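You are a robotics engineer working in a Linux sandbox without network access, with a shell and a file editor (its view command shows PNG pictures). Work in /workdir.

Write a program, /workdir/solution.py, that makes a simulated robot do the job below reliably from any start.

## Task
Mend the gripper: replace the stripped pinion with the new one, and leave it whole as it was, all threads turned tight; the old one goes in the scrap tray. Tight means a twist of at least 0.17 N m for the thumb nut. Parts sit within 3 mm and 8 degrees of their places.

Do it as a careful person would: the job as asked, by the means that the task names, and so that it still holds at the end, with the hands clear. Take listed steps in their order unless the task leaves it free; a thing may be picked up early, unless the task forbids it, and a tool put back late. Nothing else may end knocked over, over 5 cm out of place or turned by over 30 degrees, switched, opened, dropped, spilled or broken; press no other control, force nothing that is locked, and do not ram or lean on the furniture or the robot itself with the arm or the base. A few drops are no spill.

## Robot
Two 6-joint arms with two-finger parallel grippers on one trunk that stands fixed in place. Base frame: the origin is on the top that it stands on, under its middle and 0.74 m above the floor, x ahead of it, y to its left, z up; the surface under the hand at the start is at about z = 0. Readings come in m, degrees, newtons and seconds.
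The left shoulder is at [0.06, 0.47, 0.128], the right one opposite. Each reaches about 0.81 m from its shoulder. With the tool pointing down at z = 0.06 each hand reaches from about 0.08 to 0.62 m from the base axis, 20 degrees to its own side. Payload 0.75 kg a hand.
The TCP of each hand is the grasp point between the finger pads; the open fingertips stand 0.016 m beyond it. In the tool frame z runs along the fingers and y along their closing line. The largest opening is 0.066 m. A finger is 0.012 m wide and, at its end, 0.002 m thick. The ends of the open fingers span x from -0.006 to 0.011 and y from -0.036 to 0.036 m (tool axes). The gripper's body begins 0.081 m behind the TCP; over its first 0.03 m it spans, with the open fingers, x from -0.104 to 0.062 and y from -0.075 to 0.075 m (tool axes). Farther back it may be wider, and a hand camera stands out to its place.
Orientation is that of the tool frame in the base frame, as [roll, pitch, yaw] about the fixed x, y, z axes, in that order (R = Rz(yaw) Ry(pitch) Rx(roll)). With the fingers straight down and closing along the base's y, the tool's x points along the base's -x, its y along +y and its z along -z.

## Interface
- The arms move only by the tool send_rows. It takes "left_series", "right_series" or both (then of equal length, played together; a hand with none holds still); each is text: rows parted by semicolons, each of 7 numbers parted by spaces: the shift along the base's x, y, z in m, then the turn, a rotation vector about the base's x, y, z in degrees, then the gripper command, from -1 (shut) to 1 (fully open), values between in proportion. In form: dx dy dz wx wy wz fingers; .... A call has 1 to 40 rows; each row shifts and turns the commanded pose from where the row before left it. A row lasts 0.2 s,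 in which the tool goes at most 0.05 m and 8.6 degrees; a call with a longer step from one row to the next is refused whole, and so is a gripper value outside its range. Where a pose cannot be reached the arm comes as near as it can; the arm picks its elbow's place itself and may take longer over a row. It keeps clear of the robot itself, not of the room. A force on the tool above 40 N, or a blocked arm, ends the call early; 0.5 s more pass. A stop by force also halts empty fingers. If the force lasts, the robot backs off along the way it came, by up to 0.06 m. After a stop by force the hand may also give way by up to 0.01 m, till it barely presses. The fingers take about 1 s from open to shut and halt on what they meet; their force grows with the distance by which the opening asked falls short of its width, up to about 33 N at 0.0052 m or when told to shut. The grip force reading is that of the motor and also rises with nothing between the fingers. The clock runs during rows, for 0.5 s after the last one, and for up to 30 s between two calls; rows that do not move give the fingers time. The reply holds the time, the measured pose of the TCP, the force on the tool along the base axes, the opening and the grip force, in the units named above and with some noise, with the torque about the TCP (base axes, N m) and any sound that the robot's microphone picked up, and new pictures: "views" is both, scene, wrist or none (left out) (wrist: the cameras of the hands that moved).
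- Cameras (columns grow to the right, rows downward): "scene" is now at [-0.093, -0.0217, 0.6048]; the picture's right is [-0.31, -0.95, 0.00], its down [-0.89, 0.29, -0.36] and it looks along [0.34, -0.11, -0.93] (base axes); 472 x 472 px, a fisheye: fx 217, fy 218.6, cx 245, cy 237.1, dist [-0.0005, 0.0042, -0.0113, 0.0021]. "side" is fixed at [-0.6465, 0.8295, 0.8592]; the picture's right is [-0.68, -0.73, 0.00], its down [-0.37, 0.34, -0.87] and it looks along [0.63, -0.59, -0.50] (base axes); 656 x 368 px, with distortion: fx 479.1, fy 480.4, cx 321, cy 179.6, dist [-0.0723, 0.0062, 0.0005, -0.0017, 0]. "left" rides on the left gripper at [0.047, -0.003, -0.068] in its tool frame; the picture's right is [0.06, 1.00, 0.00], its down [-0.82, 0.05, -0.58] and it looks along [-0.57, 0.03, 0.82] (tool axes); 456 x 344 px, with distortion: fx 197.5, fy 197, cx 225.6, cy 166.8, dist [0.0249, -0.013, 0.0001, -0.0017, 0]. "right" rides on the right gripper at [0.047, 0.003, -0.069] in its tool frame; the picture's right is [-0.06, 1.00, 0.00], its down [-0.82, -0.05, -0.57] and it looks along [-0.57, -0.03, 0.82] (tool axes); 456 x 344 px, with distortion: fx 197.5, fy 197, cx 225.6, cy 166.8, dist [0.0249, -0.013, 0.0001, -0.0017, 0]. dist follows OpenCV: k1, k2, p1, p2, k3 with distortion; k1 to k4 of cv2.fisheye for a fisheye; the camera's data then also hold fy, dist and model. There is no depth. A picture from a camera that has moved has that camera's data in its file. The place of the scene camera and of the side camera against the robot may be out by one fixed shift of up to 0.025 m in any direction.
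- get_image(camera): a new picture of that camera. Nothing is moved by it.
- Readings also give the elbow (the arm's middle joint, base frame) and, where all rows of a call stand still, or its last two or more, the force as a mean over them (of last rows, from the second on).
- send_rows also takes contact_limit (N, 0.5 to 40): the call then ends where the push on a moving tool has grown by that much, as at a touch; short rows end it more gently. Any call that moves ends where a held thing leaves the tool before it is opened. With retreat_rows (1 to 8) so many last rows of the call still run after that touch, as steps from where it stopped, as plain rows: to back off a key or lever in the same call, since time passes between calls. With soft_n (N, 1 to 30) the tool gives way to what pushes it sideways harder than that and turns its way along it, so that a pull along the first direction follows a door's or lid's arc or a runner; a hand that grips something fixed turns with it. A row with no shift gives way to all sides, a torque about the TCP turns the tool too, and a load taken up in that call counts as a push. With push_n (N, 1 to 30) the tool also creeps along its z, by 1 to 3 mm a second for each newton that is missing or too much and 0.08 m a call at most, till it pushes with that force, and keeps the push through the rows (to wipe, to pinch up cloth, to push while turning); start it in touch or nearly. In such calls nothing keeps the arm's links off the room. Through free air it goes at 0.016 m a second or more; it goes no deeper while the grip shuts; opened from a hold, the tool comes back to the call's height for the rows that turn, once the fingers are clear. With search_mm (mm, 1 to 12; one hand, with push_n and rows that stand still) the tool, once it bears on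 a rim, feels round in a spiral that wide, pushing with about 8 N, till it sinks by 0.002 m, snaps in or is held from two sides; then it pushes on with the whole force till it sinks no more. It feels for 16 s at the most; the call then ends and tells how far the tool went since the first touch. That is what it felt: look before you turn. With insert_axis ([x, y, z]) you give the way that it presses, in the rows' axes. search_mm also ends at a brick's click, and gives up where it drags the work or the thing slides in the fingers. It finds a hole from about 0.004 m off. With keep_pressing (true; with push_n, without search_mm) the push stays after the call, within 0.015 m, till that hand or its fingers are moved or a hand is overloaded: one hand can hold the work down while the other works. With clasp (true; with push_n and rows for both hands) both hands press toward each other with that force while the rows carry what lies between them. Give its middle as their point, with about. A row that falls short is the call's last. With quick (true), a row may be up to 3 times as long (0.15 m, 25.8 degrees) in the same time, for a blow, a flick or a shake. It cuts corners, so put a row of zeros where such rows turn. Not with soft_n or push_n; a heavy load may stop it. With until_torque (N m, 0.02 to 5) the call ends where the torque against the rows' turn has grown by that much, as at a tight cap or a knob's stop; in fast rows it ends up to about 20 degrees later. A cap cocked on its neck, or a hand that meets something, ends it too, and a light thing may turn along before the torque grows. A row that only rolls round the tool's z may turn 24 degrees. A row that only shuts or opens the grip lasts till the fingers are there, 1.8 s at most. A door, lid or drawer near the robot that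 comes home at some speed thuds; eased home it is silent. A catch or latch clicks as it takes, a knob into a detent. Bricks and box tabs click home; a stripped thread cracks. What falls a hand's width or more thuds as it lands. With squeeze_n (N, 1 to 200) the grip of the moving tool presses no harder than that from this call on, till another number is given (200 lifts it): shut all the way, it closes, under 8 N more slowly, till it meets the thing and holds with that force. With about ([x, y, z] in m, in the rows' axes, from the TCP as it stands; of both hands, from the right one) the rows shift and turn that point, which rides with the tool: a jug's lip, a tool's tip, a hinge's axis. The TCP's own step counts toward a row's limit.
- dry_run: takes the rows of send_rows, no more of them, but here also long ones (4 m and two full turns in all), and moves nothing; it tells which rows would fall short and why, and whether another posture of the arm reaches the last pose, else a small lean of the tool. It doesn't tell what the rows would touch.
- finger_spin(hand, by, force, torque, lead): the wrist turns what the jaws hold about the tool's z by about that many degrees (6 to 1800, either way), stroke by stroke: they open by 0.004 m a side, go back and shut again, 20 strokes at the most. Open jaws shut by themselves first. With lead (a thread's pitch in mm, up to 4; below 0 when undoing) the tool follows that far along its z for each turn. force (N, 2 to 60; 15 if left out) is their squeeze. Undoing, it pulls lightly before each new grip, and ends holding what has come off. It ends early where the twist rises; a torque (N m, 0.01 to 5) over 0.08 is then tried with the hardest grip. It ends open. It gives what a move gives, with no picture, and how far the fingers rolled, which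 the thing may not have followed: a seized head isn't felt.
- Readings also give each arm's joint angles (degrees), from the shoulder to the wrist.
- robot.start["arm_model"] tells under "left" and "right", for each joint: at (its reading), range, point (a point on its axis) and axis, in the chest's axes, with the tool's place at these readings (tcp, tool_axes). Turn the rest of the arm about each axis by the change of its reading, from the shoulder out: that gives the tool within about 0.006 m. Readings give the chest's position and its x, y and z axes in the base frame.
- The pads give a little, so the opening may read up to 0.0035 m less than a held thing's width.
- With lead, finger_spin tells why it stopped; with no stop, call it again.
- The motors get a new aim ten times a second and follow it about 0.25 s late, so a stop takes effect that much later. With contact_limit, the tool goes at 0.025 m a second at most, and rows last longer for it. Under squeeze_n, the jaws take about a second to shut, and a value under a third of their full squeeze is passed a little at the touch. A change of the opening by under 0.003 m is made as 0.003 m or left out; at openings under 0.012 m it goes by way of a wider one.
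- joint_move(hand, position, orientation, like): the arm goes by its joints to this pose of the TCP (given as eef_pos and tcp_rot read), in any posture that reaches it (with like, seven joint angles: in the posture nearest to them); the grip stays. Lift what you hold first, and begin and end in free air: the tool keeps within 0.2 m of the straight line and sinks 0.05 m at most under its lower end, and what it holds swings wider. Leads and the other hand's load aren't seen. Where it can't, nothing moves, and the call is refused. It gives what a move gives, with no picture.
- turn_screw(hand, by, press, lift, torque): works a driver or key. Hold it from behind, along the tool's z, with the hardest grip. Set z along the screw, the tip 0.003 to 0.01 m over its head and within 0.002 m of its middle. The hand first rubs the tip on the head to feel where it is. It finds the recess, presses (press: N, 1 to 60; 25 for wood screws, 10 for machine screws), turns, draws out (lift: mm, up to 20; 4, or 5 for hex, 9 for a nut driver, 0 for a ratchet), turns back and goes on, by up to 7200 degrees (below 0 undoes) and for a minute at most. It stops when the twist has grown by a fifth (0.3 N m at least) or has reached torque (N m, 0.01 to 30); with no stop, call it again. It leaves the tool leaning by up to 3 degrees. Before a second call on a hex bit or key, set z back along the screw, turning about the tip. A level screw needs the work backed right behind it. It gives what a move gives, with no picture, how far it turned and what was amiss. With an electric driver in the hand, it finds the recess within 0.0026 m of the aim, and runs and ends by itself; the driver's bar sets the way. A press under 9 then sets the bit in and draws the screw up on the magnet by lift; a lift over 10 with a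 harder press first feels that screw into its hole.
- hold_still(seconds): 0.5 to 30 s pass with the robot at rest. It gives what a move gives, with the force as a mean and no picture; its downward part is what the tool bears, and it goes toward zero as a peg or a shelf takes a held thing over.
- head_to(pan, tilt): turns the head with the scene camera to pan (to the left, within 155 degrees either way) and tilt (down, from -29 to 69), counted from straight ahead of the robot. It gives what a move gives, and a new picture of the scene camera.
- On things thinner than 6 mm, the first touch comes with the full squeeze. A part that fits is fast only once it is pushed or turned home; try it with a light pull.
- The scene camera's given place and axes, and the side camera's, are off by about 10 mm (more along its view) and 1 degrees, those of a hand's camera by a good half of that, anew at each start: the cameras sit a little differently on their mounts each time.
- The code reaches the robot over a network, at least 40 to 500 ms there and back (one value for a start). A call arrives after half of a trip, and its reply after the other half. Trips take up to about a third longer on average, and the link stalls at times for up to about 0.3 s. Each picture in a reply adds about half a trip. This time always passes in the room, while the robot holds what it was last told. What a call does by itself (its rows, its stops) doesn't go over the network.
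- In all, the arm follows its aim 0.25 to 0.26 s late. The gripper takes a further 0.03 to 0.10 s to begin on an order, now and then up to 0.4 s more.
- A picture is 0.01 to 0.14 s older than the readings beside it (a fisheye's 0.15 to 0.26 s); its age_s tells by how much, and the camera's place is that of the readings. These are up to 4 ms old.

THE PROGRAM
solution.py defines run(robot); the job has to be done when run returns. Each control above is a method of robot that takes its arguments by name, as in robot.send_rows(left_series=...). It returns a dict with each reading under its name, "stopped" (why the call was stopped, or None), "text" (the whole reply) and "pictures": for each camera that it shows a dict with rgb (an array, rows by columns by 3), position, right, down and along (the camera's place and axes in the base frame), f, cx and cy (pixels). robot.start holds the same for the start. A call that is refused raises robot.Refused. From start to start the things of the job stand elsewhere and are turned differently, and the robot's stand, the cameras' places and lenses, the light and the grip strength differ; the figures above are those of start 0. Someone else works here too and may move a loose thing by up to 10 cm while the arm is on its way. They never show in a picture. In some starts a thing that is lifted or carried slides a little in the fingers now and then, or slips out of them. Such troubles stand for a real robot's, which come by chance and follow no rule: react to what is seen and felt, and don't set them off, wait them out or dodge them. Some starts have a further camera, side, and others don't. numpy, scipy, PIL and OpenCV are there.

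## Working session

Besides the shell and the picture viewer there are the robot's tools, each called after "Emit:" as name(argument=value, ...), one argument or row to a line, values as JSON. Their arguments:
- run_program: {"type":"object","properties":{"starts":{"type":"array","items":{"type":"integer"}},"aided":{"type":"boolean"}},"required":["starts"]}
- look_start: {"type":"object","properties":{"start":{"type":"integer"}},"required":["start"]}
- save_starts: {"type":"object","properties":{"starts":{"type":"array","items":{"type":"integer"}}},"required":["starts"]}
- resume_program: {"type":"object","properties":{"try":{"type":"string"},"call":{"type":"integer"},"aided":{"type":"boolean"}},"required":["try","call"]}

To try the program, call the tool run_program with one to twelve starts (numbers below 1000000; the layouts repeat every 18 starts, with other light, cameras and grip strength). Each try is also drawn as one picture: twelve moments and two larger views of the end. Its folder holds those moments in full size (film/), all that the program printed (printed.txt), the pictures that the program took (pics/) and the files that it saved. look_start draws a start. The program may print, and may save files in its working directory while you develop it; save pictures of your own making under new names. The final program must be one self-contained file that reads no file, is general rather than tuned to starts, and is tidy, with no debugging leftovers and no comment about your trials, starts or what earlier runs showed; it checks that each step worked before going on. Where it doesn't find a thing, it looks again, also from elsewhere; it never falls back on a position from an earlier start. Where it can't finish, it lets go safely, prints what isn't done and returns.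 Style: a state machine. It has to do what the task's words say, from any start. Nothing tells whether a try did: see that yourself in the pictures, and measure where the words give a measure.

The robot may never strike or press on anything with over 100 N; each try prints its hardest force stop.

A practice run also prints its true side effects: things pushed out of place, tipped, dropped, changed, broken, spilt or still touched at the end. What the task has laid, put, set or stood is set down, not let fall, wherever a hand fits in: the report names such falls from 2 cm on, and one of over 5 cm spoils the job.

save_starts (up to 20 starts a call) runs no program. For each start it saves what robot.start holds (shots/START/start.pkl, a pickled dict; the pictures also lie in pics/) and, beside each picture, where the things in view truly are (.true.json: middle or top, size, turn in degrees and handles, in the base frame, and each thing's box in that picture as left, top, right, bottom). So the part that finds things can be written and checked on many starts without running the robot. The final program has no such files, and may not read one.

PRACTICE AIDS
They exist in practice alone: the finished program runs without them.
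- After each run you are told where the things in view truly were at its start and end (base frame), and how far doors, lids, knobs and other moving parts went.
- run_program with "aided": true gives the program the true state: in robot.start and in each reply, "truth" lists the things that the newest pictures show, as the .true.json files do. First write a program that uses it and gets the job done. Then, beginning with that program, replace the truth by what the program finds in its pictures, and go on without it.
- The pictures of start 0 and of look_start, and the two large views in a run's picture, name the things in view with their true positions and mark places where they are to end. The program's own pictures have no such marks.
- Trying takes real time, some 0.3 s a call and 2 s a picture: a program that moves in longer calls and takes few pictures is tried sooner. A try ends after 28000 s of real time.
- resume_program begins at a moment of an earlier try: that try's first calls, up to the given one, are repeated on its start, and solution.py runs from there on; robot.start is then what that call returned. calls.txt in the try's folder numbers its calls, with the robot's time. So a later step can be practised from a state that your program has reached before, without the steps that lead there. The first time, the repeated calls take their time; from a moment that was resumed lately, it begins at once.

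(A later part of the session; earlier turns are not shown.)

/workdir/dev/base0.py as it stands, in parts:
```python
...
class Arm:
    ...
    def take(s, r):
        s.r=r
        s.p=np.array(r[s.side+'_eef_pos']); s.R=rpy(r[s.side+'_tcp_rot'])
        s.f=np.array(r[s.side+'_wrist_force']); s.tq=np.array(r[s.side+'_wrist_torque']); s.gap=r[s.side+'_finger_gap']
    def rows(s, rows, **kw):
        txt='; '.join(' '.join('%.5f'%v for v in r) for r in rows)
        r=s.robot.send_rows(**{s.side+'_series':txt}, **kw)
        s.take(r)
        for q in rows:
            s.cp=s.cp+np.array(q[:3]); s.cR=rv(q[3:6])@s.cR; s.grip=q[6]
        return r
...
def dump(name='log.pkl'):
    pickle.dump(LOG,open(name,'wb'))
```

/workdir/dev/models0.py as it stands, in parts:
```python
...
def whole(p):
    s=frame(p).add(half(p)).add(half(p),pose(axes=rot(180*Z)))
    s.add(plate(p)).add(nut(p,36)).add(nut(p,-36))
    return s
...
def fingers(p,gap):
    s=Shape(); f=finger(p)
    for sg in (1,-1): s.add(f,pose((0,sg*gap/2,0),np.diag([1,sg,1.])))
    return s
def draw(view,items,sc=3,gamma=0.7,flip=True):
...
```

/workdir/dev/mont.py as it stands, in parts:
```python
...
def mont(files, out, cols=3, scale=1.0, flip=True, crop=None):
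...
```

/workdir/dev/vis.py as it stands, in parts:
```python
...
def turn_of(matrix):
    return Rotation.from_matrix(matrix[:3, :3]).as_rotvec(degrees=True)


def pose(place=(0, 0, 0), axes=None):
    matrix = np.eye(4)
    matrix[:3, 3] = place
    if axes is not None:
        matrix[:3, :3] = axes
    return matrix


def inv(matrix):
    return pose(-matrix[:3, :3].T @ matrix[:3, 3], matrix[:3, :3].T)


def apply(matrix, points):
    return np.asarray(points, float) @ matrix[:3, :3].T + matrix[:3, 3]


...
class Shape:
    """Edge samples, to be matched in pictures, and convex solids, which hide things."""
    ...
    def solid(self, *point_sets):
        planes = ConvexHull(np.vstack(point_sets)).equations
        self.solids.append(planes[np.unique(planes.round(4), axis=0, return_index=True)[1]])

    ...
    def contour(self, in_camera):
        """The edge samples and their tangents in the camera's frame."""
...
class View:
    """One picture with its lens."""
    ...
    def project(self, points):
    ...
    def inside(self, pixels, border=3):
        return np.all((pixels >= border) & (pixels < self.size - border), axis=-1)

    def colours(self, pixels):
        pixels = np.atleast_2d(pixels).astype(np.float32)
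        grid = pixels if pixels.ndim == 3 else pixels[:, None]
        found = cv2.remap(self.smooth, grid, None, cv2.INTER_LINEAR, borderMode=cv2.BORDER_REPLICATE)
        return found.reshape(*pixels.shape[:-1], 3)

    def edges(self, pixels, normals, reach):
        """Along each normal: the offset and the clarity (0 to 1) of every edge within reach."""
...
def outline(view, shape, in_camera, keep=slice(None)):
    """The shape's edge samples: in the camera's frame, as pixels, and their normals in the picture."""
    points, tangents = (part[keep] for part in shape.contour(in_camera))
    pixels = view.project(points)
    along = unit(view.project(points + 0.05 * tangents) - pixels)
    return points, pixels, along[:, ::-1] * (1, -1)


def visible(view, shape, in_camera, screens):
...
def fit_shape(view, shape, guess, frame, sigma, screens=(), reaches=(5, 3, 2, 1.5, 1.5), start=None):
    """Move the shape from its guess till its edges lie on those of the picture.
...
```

```bash
cd /workdir; cat > dev/bundle.py <<'EOF'
from models0 import *
import pickle
def rpy(a): return Rotation.from_euler('xyz', a, degrees=True).as_matrix()
def tool_of(rd,side): return pose(1000*np.array(rd[side+'_eef_pos']),rpy(rd[side+'_tcp_rot']))
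def bundle(items, p, names, build, iters=4, reach=2.0, psig=3.0, verbose=True):
    """items: dicts with view, pose, guess, frame, sigma, screens, key"""
    p=dict(p)
    for it in range(iters):
        cache={}
        H=np.eye(len(names))/psig**2; b=np.zeros(len(names)); sup=[]; rms=[]
        for I in items:
            k=I.get('key')
            if k not in cache:
                cache[k]=(build(p,k),[build({**p,n:p[n]+1e-3},k) for n in names])
            s,ds=cache[k]; v=I['view']
            f=fit_shape(v,s,I['guess'],I['frame'],I['sigma'],I['screens'],(reach,1.5),start=I['pose']); I['pose']=T=f.pose; I['fit']=f; sup.append(f.support)
            keep=visible(v,s,T,I['screens'])
            if len(keep)<8: continue
            pts,px,nm=outline(v,s,T,keep); off,cl=v.edges(px,nm,reach)
            w=max(0.5,reach*0.4); sc=cl/(1+(off/w)**2)**2; bi=sc.argmax(1); r=np.arange(len(keep)); tr=sc[r,bi]*s.rows[keep,7]/0.6**2; e=off[r,bi]
            fr=I['frame']; loc=apply(inv(fr),pts)
            mv=[np.radians(np.cross(a,loc)) for a in (X,Y,Z)]+[X,Y,Z]
            Jp=np.stack([np.sum((v.project(pts+0.01*m@fr[:3,:3].T)-px)*nm,1) for m in mv],1)/0.01
            Jq=np.stack([np.sum((v.project(d.contour(T)[0][keep])-px)*nm,1)/1e-3 if len(d.rows)==len(s.rows) else np.zeros(len(keep)) for d in ds],1)
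            g=inv(fr)@T@inv(I['guess'])@fr; g=np.r_[turn_of(g),g[:3,3]]; W=1/np.array(I['sigma'],float)**2
            A=Jp.T@(Jp*tr[:,None])+np.diag(W); B=Jp.T@(Jq*tr[:,None]); bp=Jp.T@(tr*e)-W*g
            H+=Jq.T@(Jq*tr[:,None])-B.T@np.linalg.solve(A,B); b+=Jq.T@(tr*e)-B.T@np.linalg.solve(A,bp)
            rms.append(np.sqrt((tr*e*e).sum()/tr.sum()))
        d=np.linalg.solve(H,b)*1.5
        for n,x in zip(names,d): p[n]=round(float(p[n]+x),3)
        if verbose: print(it,'support %.3f min %.3f rms %.3f maxstep %.2f'%(np.mean(sup),np.min(sup),np.mean(rms),abs(d).max()))
    sd=np.sqrt(np.diag(np.linalg.inv(H)))
    print(' '.join(f'{n}={p[n]:.2f}({s:.2f})' for n,s in zip(names,sd)))
    return p
def find_fingers(v,shape,mount):
    """coarse search of the camera's place on its mount"""
    best=None
    grey=v.smooth.max(2)
    pts,_=shape.contour(inv(mount)); keep=np.flatnonzero(v.inside(v.project(pts),10))[::2]
    c=[]
    for dx in np.arange(-12,13,1.5):
      for dy in np.arange(-10,11,1.5):
        for dz in np.arange(-12,13,2):
            T=inv(pose((dx,dy,dz))@mount)
            _,px,nm=outline(v,shape,T,keep)
            ok=v.inside(px)
            d=np.linalg.norm(v.colours(px+1.8*nm)-v.colours(px-1.8*nm),axis=1)
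            c.append((np.mean(np.minimum(d,50)*ok),dx,dy,dz))
    c.sort(reverse=True)
    return inv(pose(c[0][1:])@mount)
EOF
cat > /tmp/f.py <<'EOF'
import sys; sys.path.insert(0,'/workdir/dev')
from bundle import *
from mont import mont
np.set_printoptions(precision=2,suppress=True,linewidth=200)
p=dict(xa=-4.8,xa2=-27.3,ya=0.2,ya2=6.2,xb=4.9,yb=0.6,xo=11,yo=21,zt=16)
items=[]
for i in range(18):
    st=pickle.load(open(f'/workdir/shots/{i}/start.pkl','rb'))
    for side in ('left','right'):
        v=View(st['pictures'][side]); M=inv(tool_of(st,side))@v.given; gap=round(st[side+'_finger_gap']*1000,1)
        T=find_fingers(v,fingers(p,gap),M)
        f=fit_shape(v,fingers(p,gap),inv(M),inv(M)@pose(M[:3,3]),[.6]*3+[5]*3,start=T)
        items.append(dict(view=v,guess=inv(M),frame=inv(M)@pose(M[:3,3]),sigma=[.6]*3+[5]*3,screens=[],pose=f.pose,key=gap,M=M,id=(i,side)))
p=bundle(items,p,['xa','xa2','ya2','xb','yb','xo','yo'],lambda p,k:fingers(p,k),iters=6)
D=[]
for I in items:
    M=inv(I['pose']); d=np.r_[turn_of(M[:3,:3]@I['M'][:3,:3].T),M[:3,3]-I['M'][:3,3]]; D.append(d)
    print(I['id'],I['key'],d,'%.2f'%I['fit'].support,I['fit'].spread, I['M'][:3,3])
print(np.mean(D,0),np.std(D,0))
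mont([draw(I['view'],[(fingers(p,I['key']),I['pose'],[])],2) for I in items[2:6]],'/tmp/m.png',2,1,False)
pickle.dump((p,{I['id']:inv(I['pose']) for I in items}),open('/workdir/dev/mounts.pkl','wb'))
EOF
time python3 /tmp/f.py
```

```text
0 support 0.933 min 0.566 rms 0.223 maxstep 6.00
1 support 0.342 min 0.072 rms 0.254 maxstep 3.26
2 support 0.459 min 0.063 rms 0.190 maxstep 1.24
3 support 0.566 min 0.068 rms 0.159 maxstep 1.13
4 support 0.613 min 0.067 rms 0.149 maxstep 0.29
5 support 0.635 min 0.067 rms 0.148 maxstep 0.67
xa=-1.27(0.74) xa2=-22.31(0.93) ya2=5.84(0.33) xb=8.75(0.75) yb=1.79(0.34) xo=16.18(0.74) yo=17.08(0.46)
(0, 'left') 66.0 [-0.01  0.09 -0.39  5.81  0.62 -3.84] 0.98 [0.08 0.1  0.08 0.11 0.2  0.14] [ 46.55  -1.34 -69.54]
(0, 'right') 66.0 [-0.06 -0.04 -0.08 -2.15  3.2  -3.77] 0.07 [0.52 0.55 0.51 0.75 1.05 0.43] [ 45.52   2.44 -69.13]
(1, 'left') 66.0 [-0.28  0.65 -0.16  7.95  2.66 -1.7 ] 0.99 [0.09 0.1  0.09 0.11 0.22 0.15] [ 46.96  -4.29 -69.4 ]
(1, 'right') 66.0 [  0.35  -0.36  -0.06 -13.2   -2.92   3.95] 0.33 [0.32 0.34 0.39 0.43 0.7  0.22] [ 48.48   2.38 -68.89]
(2, 'left') 66.1 [-0.05 -0.24 -0.39  1.96  3.28  4.67] 0.96 [0.08 0.1  0.08 0.09 0.18 0.12] [ 47.06  -3.96 -69.11]
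(2, 'right') 66.1 [-0.03 -1.05  0.   -6.22  2.97 -2.87] 0.99 [0.07 0.09 0.05 0.09 0.14 0.11] [ 47.58   2.38 -69.19]
(3, 'left') 65.9 [-0.2   0.07 -0.08 -9.69 -4.27  9.04] 0.98 [0.06 0.07 0.05 0.06 0.1  0.08] [ 45.38  -3.33 -69.34]
(3, 'right') 65.9 [-0.08  0.12  0.1  -1.32  0.78 13.3 ] 0.09 [0.45 0.5  0.34 0.44 0.91 0.4 ] [ 47.08   1.28 -69.19]
(4, 'left') 66.1 [ 0.2  -0.01 -0.04 -2.57 -4.27 -0.84] 0.09 [0.42 0.48 0.43 0.53 0.92 0.38] [ 45.59  -1.89 -69.4 ]
(4, 'right') 66.1 [-0.12 -0.03  0.09 -5.08  3.82 -2.09] 0.07 [0.45 0.54 0.5  0.7  0.97 0.42] [ 45.88   1.84 -69.01]
(5, 'left') 66.0 [ 0.14 -0.07 -0.08 -3.73 -1.84  0.57] 0.07 [0.36 0.43 0.41 0.53 0.85 0.34] [ 45.98  -2.28 -69.11]
(5, 'right') 66.0 [-0.08  0.08  0.09 13.19  8.29 -4.33] 0.98 [0.1  0.12 0.11 0.13 0.26 0.18] [ 45.98   1.88 -68.9 ]
(6, 'left') 66.0 [ 0.28  0.18 -0.98 11.   -2.67 -4.88] 0.98 [0.09 0.11 0.1  0.12 0.24 0.16] [ 46.86  -1.45 -69.58]
(6, 'right') 66.0 [ 0.24 -0.14 -0.46  3.07  3.13 -0.92] 0.99 [0.08 0.09 0.07 0.09 0.17 0.12] [ 45.45   2.82 -68.67]
(7, 'left') 65.9 [-0.73 -0.01 -0.12  4.8   5.99 -1.08] 0.96 [0.08 0.1  0.08 0.1  0.19 0.13] [ 45.79  -3.87 -69.43]
(7, 'right') 65.9 [ 0.76 -0.42  0.43  0.89 -1.23 -5.8 ] 0.94 [0.08 0.11 0.1  0.12 0.22 0.14] [ 47.9    1.36 -68.99]
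(8, 'left') 66.0 [ 0.02 -0.22 -0.51  2.98  0.54 -5.31] 0.97 [0.08 0.11 0.08 0.12 0.2  0.14] [ 46.88  -3.9  -69.21]
(8, 'right') 66.0 [ 0.96 -0.26  0.35  0.44  5.97  0.24] 0.57 [0.17 0.19 0.17 0.22 0.39 0.19] [ 47.66   2.16 -68.78]
(9, 'left') 66.1 [-0.24 -0.07  0.27 -4.56 -3.91 -2.21] 0.11 [0.36 0.49 0.38 0.49 0.86 0.39] [ 47.66  -1.84 -69.26]
(9, 'right') 66.1 [ -0.02   0.17   0.25 -12.33  -4.33   4.79] 0.10 [0.56 0.36 0.51 0.63 1.   0.24] [ 46.58   3.88 -69.22]
(10, 'left') 66.0 [ 0.96  0.24  2.2   4.75  2.22 -5.17] 0.57 [0.16 0.24 0.15 0.32 0.37 0.22] [ 47.26  -4.15 -69.21]
(10, 'right') 66.0 [-0.68 -0.81  0.17 -0.7   1.29 10.62] 0.99 [0.08 0.09 0.07 0.07 0.16 0.1 ] [ 48.52   2.76 -69.1 ]
(11, 'left') 65.9 [ 0.02  0.98 -1.14 -2.62  2.45  3.79] 0.33 [0.32 0.4  0.34 0.44 0.75 0.31] [ 46.98  -3.78 -69.22]
(11, 'right') 65.9 [ 0.   -0.18  0.55  5.99 -6.18  2.95] 0.97 [0.08 0.1  0.09 0.09 0.2  0.13] [ 48.05   2.86 -68.88]
(12, 'left') 66.1 [ 0.02 -0.39  0.41  0.31 -4.58  9.48] 0.98 [0.08 0.09 0.07 0.07 0.16 0.11] [ 48.1  -1.8 -69.1]
(12, 'right') 66.1 [-0.53 -0.32  0.17  3.   -2.24  1.66] 0.96 [0.08 0.1  0.08 0.1  0.19 0.14] [ 45.88   3.86 -68.83]
(13, 'left') 66.1 [-0.21 -0.39 -0.33 -0.62  1.68  2.86] 1.00 [0.07 0.09 0.07 0.08 0.15 0.11] [ 47.68  -1.88 -68.99]
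(13, 'right') 66.1 [ 0.02 -0.03  0.09 -6.31 -3.67  3.13] 0.09 [0.45 0.44 0.43 0.53 0.94 0.33] [ 46.77   3.58 -68.91]
(14, 'left') 66.0 [ 0.15  0.32 -0.15  1.62 -0.51 -7.54] 0.95 [0.08 0.11 0.1  0.12 0.22 0.16] [ 47.79  -2.1  -69.07]
(14, 'right') 66.0 [ 0.33  0.48  0.43  8.78 -0.18 -1.11] 1.00 [0.08 0.1  0.09 0.1  0.21 0.14] [ 46.23   3.92 -69.06]
(15, 'left') 66.1 [-0.14 -0.18 -0.27  8.19 -2.58 -7.75] 1.00 [0.08 0.11 0.09 0.12 0.22 0.15] [ 46.89  -3.8  -69.08]
(15, 'right') 66.1 [-0.01 -0.13  0.08  0.33  1.79  0.35] 0.10 [0.42 0.5  0.48 0.62 0.96 0.44] [ 48.08   2.54 -68.88]
(16, 'left') 66.1 [ 0.25  0.01  0.13 -3.15 -7.77  0.32] 0.09 [0.43 0.53 0.42 0.58 0.95 0.44] [ 47.78  -1.05 -69.68]
(16, 'right') 66.1 [ 0.29 -0.11  1.27 -0.69 -3.55 -3.7 ] 0.54 [0.15 0.22 0.13 0.27 0.33 0.18] [ 45.63   3.7  -68.77]
(17, 'left') 66.1 [-0.47  0.41 -0.13  1.65  5.53  2.63] 0.96 [0.08 0.1  0.08 0.09 0.19 0.13] [ 48.28  -2.76 -69.2 ]
(17, 'right') 66.1 [ 0.05 -0.01 -0.02 -6.69 -4.26  4.23] 0.10 [0.49 0.54 0.47 0.64 0.95 0.39] [ 47.56   4.05 -68.62]
[ 0.03 -0.05  0.05  0.14 -0.13  0.38] [0.36 0.36 0.55 5.99 3.79 5.  ]
real	0m31.605s
user	0m31.603s
sys	0m0.160s
```

View /tmp/m.png

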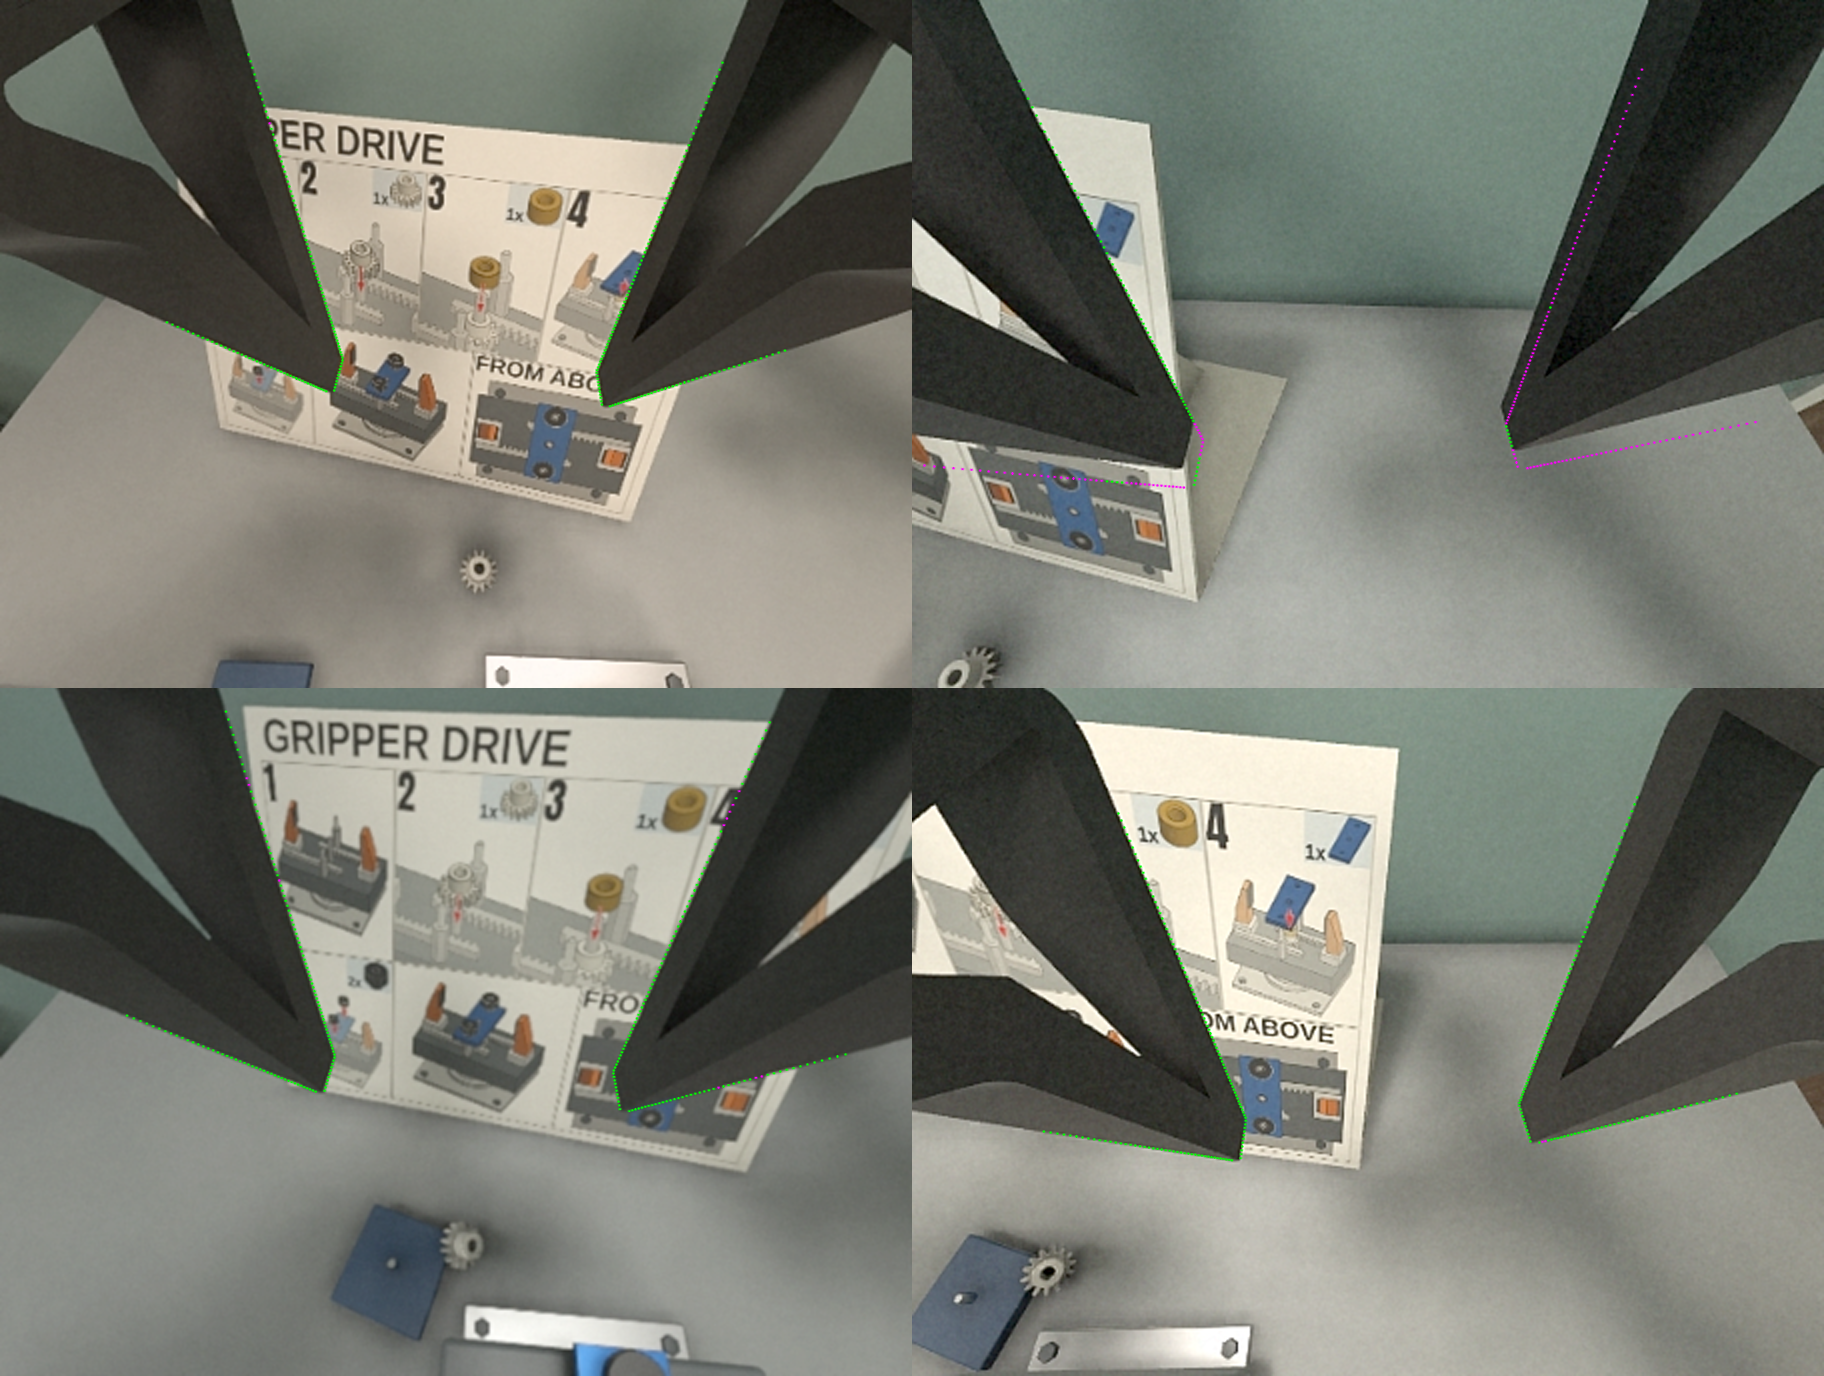

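```bash
cd /workdir; python3 - <<'EOF'
s=open('dev/bundle.py').read()
s=s.replace("            rms.append(","            I['back']=(np.linalg.solve(A,bp),np.linalg.solve(A,B))\n            rms.append(")
s=s.replace("        d=np.linalg.solve(H,b)*1.5\n","""        d=np.linalg.solve(H,b)*1.3
        for I in items:
            if 'back' in I:
                u=I['back'][0]-I['back'][1]@d; fr=I['frame']; I['pose']=fr@pose(u[3:],rot(u[:3]))@inv(fr)@I['pose']; del I['back']
""")
open('dev/bundle.py','w').write(s)
s=open('/tmp/f.py').read()
s=s.replace("p=dict(xa=-4.8,xa2=-27.3,ya=0.2,ya2=6.2,xb=4.9,yb=0.6,xo=11,yo=21,zt=16)","p=dict(xa=-2.5,xa2=-23.5,ya=0.2,ya2=5.84,xb=7.5,yb=1.79,xo=15,yo=17,zt=16)")
s=s.replace("    print(I['id']","    if I['fit'].support<0.93: print(I['id']")
open('/tmp/f.py','w').write(s)
EOF
python3 /tmp/f.py
cat > /tmp/g.py <<'EOF'
import sys; sys.path.insert(0,'/workdir/dev')
from bundle import *
from mont import mont
np.set_printoptions(precision=2,suppress=True,linewidth=200)
pf,mounts=pickle.load(open('/workdir/dev/mounts.pkl','rb'))
def finger_body(gap):
    s=Shape()
    for sg in (1,-1):
        m=np.array([1,sg,1]); o=np.array([0,sg*gap/2,0])
        s.solid(np.array([(-2.5,0,16),(7.5,0,16),(-2.5,2,16),(7.5,2,16),(-27,6,-55),(22,6,-45),(22,28,-45),(-27,28,-55)])*m+o)
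        s.solid(np.array([(x,y,z) for x,z in ((-20,-40),(17,-30),(27,-45),(27,-65),(-20,-65)) for y in (4,40)])*m+o)
    return s
def coarse(v,s,T,screens,R=24):
    keep=visible(v,s,T,screens)[::2]; pts,px,nm=outline(v,s,T,keep)
    off,cl=v.edges(px,nm,R*1.45)
    cl=cv2.GaussianBlur(cl.astype(np.float32),(0,0),2.5,sigmaY=0.01)
    g=np.arange(-R,R+1,1.0); D=np.stack(np.meshgrid(g,g),-1).reshape(-1,2)
    idx=np.clip(np.round((D@nm.T-off[0,0])*2).astype(int),0,cl.shape[1]-1)
    sc=cl[np.arange(len(keep))[None],idx].sum(1); d=D[sc.argmax()]
    z=np.median(pts[:,2]); return pose((d[0]*z/197,d[1]*z/197,0))@T
items=[]; p=P0; S=whole(p)
for run,st,c in (('002_start0',0,(140,-70,0)),('003_start7',7,(140,30,0)),('003_start13',13,(190,-20,0))):
    for tag,side,r in pickle.load(open(f'/workdir/runs/{run}/log.pkl','rb')):
        if tag!='fix': continue
        v=View(r['pictures'][side]); M=mounts[(st,side)]
        s0=pickle.load(open(f'/workdir/shots/{st}/start.pkl','rb')); M0=inv(tool_of(s0,side))@View(s0['pictures'][side]).given
        tool=v.given@inv(M0); T=inv(tool@M)@pose(c); scr=[(finger_body(66),inv(M),1.0)]
        T1=coarse(v,S,T,scr)
        f=fit_shape(v,S,T,inv(M),[3]*3+[8]*3,scr,(8,6,4,3,2,2),start=T1)
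        items.append(dict(view=v,guess=T,frame=inv(M),sigma=[3]*3+[8]*3,screens=scr,pose=f.pose,fit=f,M=M,tool=tool,c=c,id=(st,side)))
print([round(I['fit'].support,2) for I in items])
pickle.dump(items,open('/tmp/items.pkl','wb'))
mont([draw(I['view'],[(S,I['pose'],I['screens'])],2) for I in [items[k] for k in (1,5,7,15)]],'/tmp/m.png',2,1,False)
EOF
time python3 /tmp/g.py
```

```text
0 support 0.974 min 0.933 rms 0.105 maxstep 0.30
1 support 0.975 min 0.937 rms 0.106 maxstep 0.02
2 support 0.974 min 0.933 rms 0.106 maxstep 0.02
3 support 0.974 min 0.937 rms 0.105 maxstep 0.03
4 support 0.975 min 0.937 rms 0.106 maxstep 0.02
5 support 0.976 min 0.933 rms 0.106 maxstep 0.03
xa=-2.67(0.74) xa2=-23.78(0.88) ya2=5.84(0.27) xb=7.36(0.74) yb=1.74(0.27) xo=14.78(0.74) yo=17.00(0.36)
[-0.02 -0.01 -0.04 -0.   -0.34  0.46] [0.33 0.35 0.33 5.09 3.91 5.15]
[np.float64(0.59), np.float64(0.56), np.float64(0.56), np.float64(0.56), np.float64(0.62), np.float64(0.58), np.float64(0.57), np.float64(0.53), np.float64(0.54), np.float64(0.52), np.float64(0.59), np.float64(0.57), np.float64(0.5), np.float64(0.58), np.float64(0.53), np.float64(0.54), np.float64(0.49), np.float64(0.54), np.float64(0.51), np.float64(0.54), np.float64(0.43), np.float64(0.49), np.float64(0.51), np.float64(0.5), np.float64(0.53), np.float64(0.47), np.float64(0.49), np.float64(0.53), np.float64(0.51), np.float64(0.54), np.float64(0.53), np.float64(0.47), np.float64(0.5), np.float64(0.55), np.float64(0.49), np.float64(0.47), np.float64(0.49), np.float64(0.57), np.float64(0.51), np.float64(0.49), np.float64(0.52), np.float64(0.51), np.float64(0.54), np.float64(0.58), np.float64(0.57), np.float64(0.51), np.float64(0.59), np.float64(0.51), np.float64(0.52), np.float64(0.48), np.float64(0.54), np.float64(0.46), np.float64(0.49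), np.float64(0.56), np.float64(0.58), np.float64(0.52), np.float64(0.54), np.float64(0.57), np.float64(0.51), np.float64(0.51), np.float64(0.56), np.float64(0.51), np.float64(0.53), np.float64(0.47), np.float64(0.54), np.float64(0.6), np.float64(0.59), np.float64(0.53), np.float64(0.55), np.float64(0.59)]
real	0m13.046s
user	0m24.665s
sys	0m0.687s
```

View /tmp/m.png

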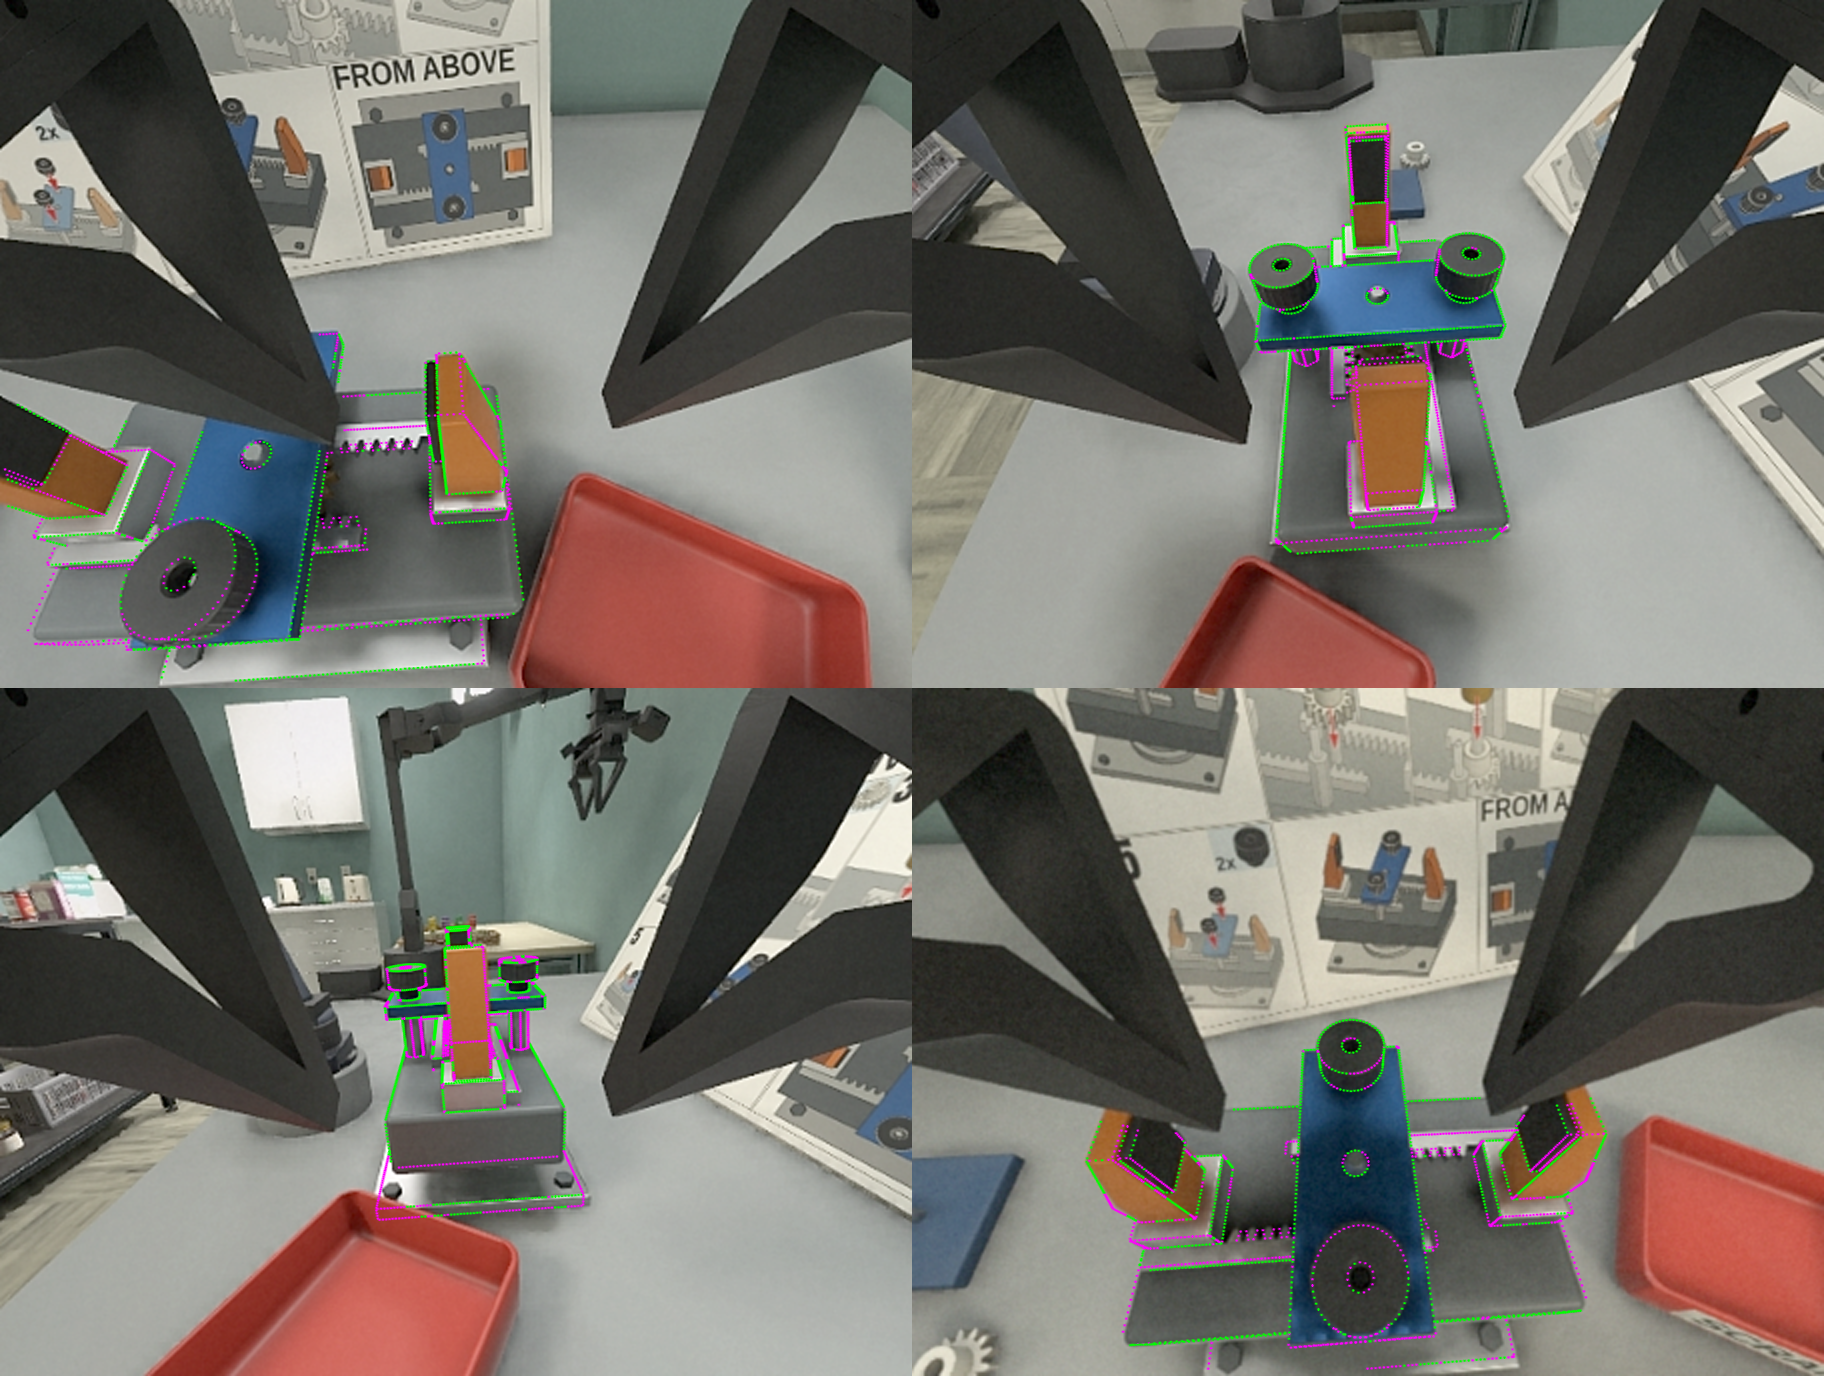

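```bash
cd /workdir; export OPENBLAS_NUM_THREADS=1; cat > /tmp/h.py <<'EOF'
import sys; sys.path.insert(0,'/workdir/dev')
from bundle import *
from mont import mont
np.set_printoptions(precision=2,suppress=True,linewidth=200)
items=pickle.load(open('/tmp/items.pkl','rb'))
p=dict(P0); p.update(hy=84,jk=100,rb=24.5,rph=1.5,so=6.9,sph=30,ry0=-28)
names=[n for n in p if n not in ('plb','sht','shr','boltx','bolty','boltr','boltz','sph')]
p=bundle(items,p,names,lambda p,k:whole(p),iters=5,reach=4)
p=bundle(items,p,names,lambda p,k:whole(p),iters=5,reach=2)
pickle.dump((p,items),open('/tmp/items2.pkl','wb'))
S=whole(p)
mont([draw(I['view'],[(S,I['pose'],I['screens'])],4)[400:,300:1500] for I in [items[k] for k in (1,9,7,15)]],'/tmp/m.png',2,0.8,False)
EOF
time python3 /tmp/h.py
```

```text
0 support 0.538 min 0.437 rms 0.659 maxstep 1.41
1 support 0.695 min 0.592 rms 0.493 maxstep 2.85
2 support 0.724 min 0.619 rms 0.466 maxstep 4.67
3 support 0.731 min 0.646 rms 0.458 maxstep 0.71
4 support 0.740 min 0.648 rms 0.450 maxstep 0.49
hx=45.47(0.01) hy=84.27(0.03) ht=76.36(0.07) hb=37.03(0.13) hr=6.50(0.09) bx=62.98(0.03) by=73.16(0.04) bt=8.44(0.10) sx=15.62(0.01) sy0=54.29(0.01) sy1=80.66(0.03) sz0=73.86(3.00) st=89.47(0.03) jx=9.58(0.01) jy=59.99(0.01) jyt=66.75(0.02) jyb=79.98(0.03) jt=151.13(0.02) jk=103.57(0.14) px=8.96(0.01) py=57.07(0.01) pz0=120.02(0.03) pz1=150.86(0.02) rt=81.95(0.03) rb=23.60(0.01) ry0=-27.64(0.03) ry1=79.30(0.04) rtip=12.02(2.81) rroot=16.53(2.81) rph=2.98(0.01) tw=0.74(1.05) rw=0.71(1.05) plx=48.62(0.01) ply=19.76(0.01) plh=4.76(0.01) nr=12.00(3.00) nz=121.35(0.04) nn=6.62(0.06) nh=3.59(0.01) so=7.88(0.07)
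0 support 0.741 min 0.651 rms 0.309 maxstep 0.42
1 support 0.744 min 0.649 rms 0.305 maxstep 0.41
2 support 0.746 min 0.644 rms 0.303 maxstep 0.63
3 support 0.747 min 0.644 rms 0.303 maxstep 1.09
4 support 0.750 min 0.639 rms 0.303 maxstep 1.60
hx=45.43(0.02) hy=84.13(0.03) ht=79.36(0.10) hb=33.35(0.19) hr=10.41(0.14) bx=63.03(0.03) by=73.04(0.05) bt=8.72(0.11) sx=15.60(3.00) sy0=54.27(0.02) sy1=80.45(0.03) sz0=73.86(3.00) st=89.45(0.03) jx=9.62(0.01) jy=59.96(0.01) jyt=66.74(0.02) jyb=80.14(0.04) jt=151.12(0.02) jk=103.26(0.17) px=8.88(0.01) py=57.11(0.01) pz0=119.95(0.03) pz1=151.03(0.02) rt=81.94(0.03) rb=23.66(0.01) ry0=-27.62(0.03) ry1=79.29(0.05) rtip=12.02(2.81) rroot=16.56(2.81) rph=2.97(0.01) tw=0.74(1.05) rw=0.70(1.05) plx=48.64(0.01) ply=19.77(0.01) plh=5.00(0.02) nr=12.00(3.00) nz=121.29(0.04) nn=6.61(0.06) nh=3.74(0.01) so=7.93(0.08)
real	1m3.405s
user	1m2.843s
sys	0m0.524s
```

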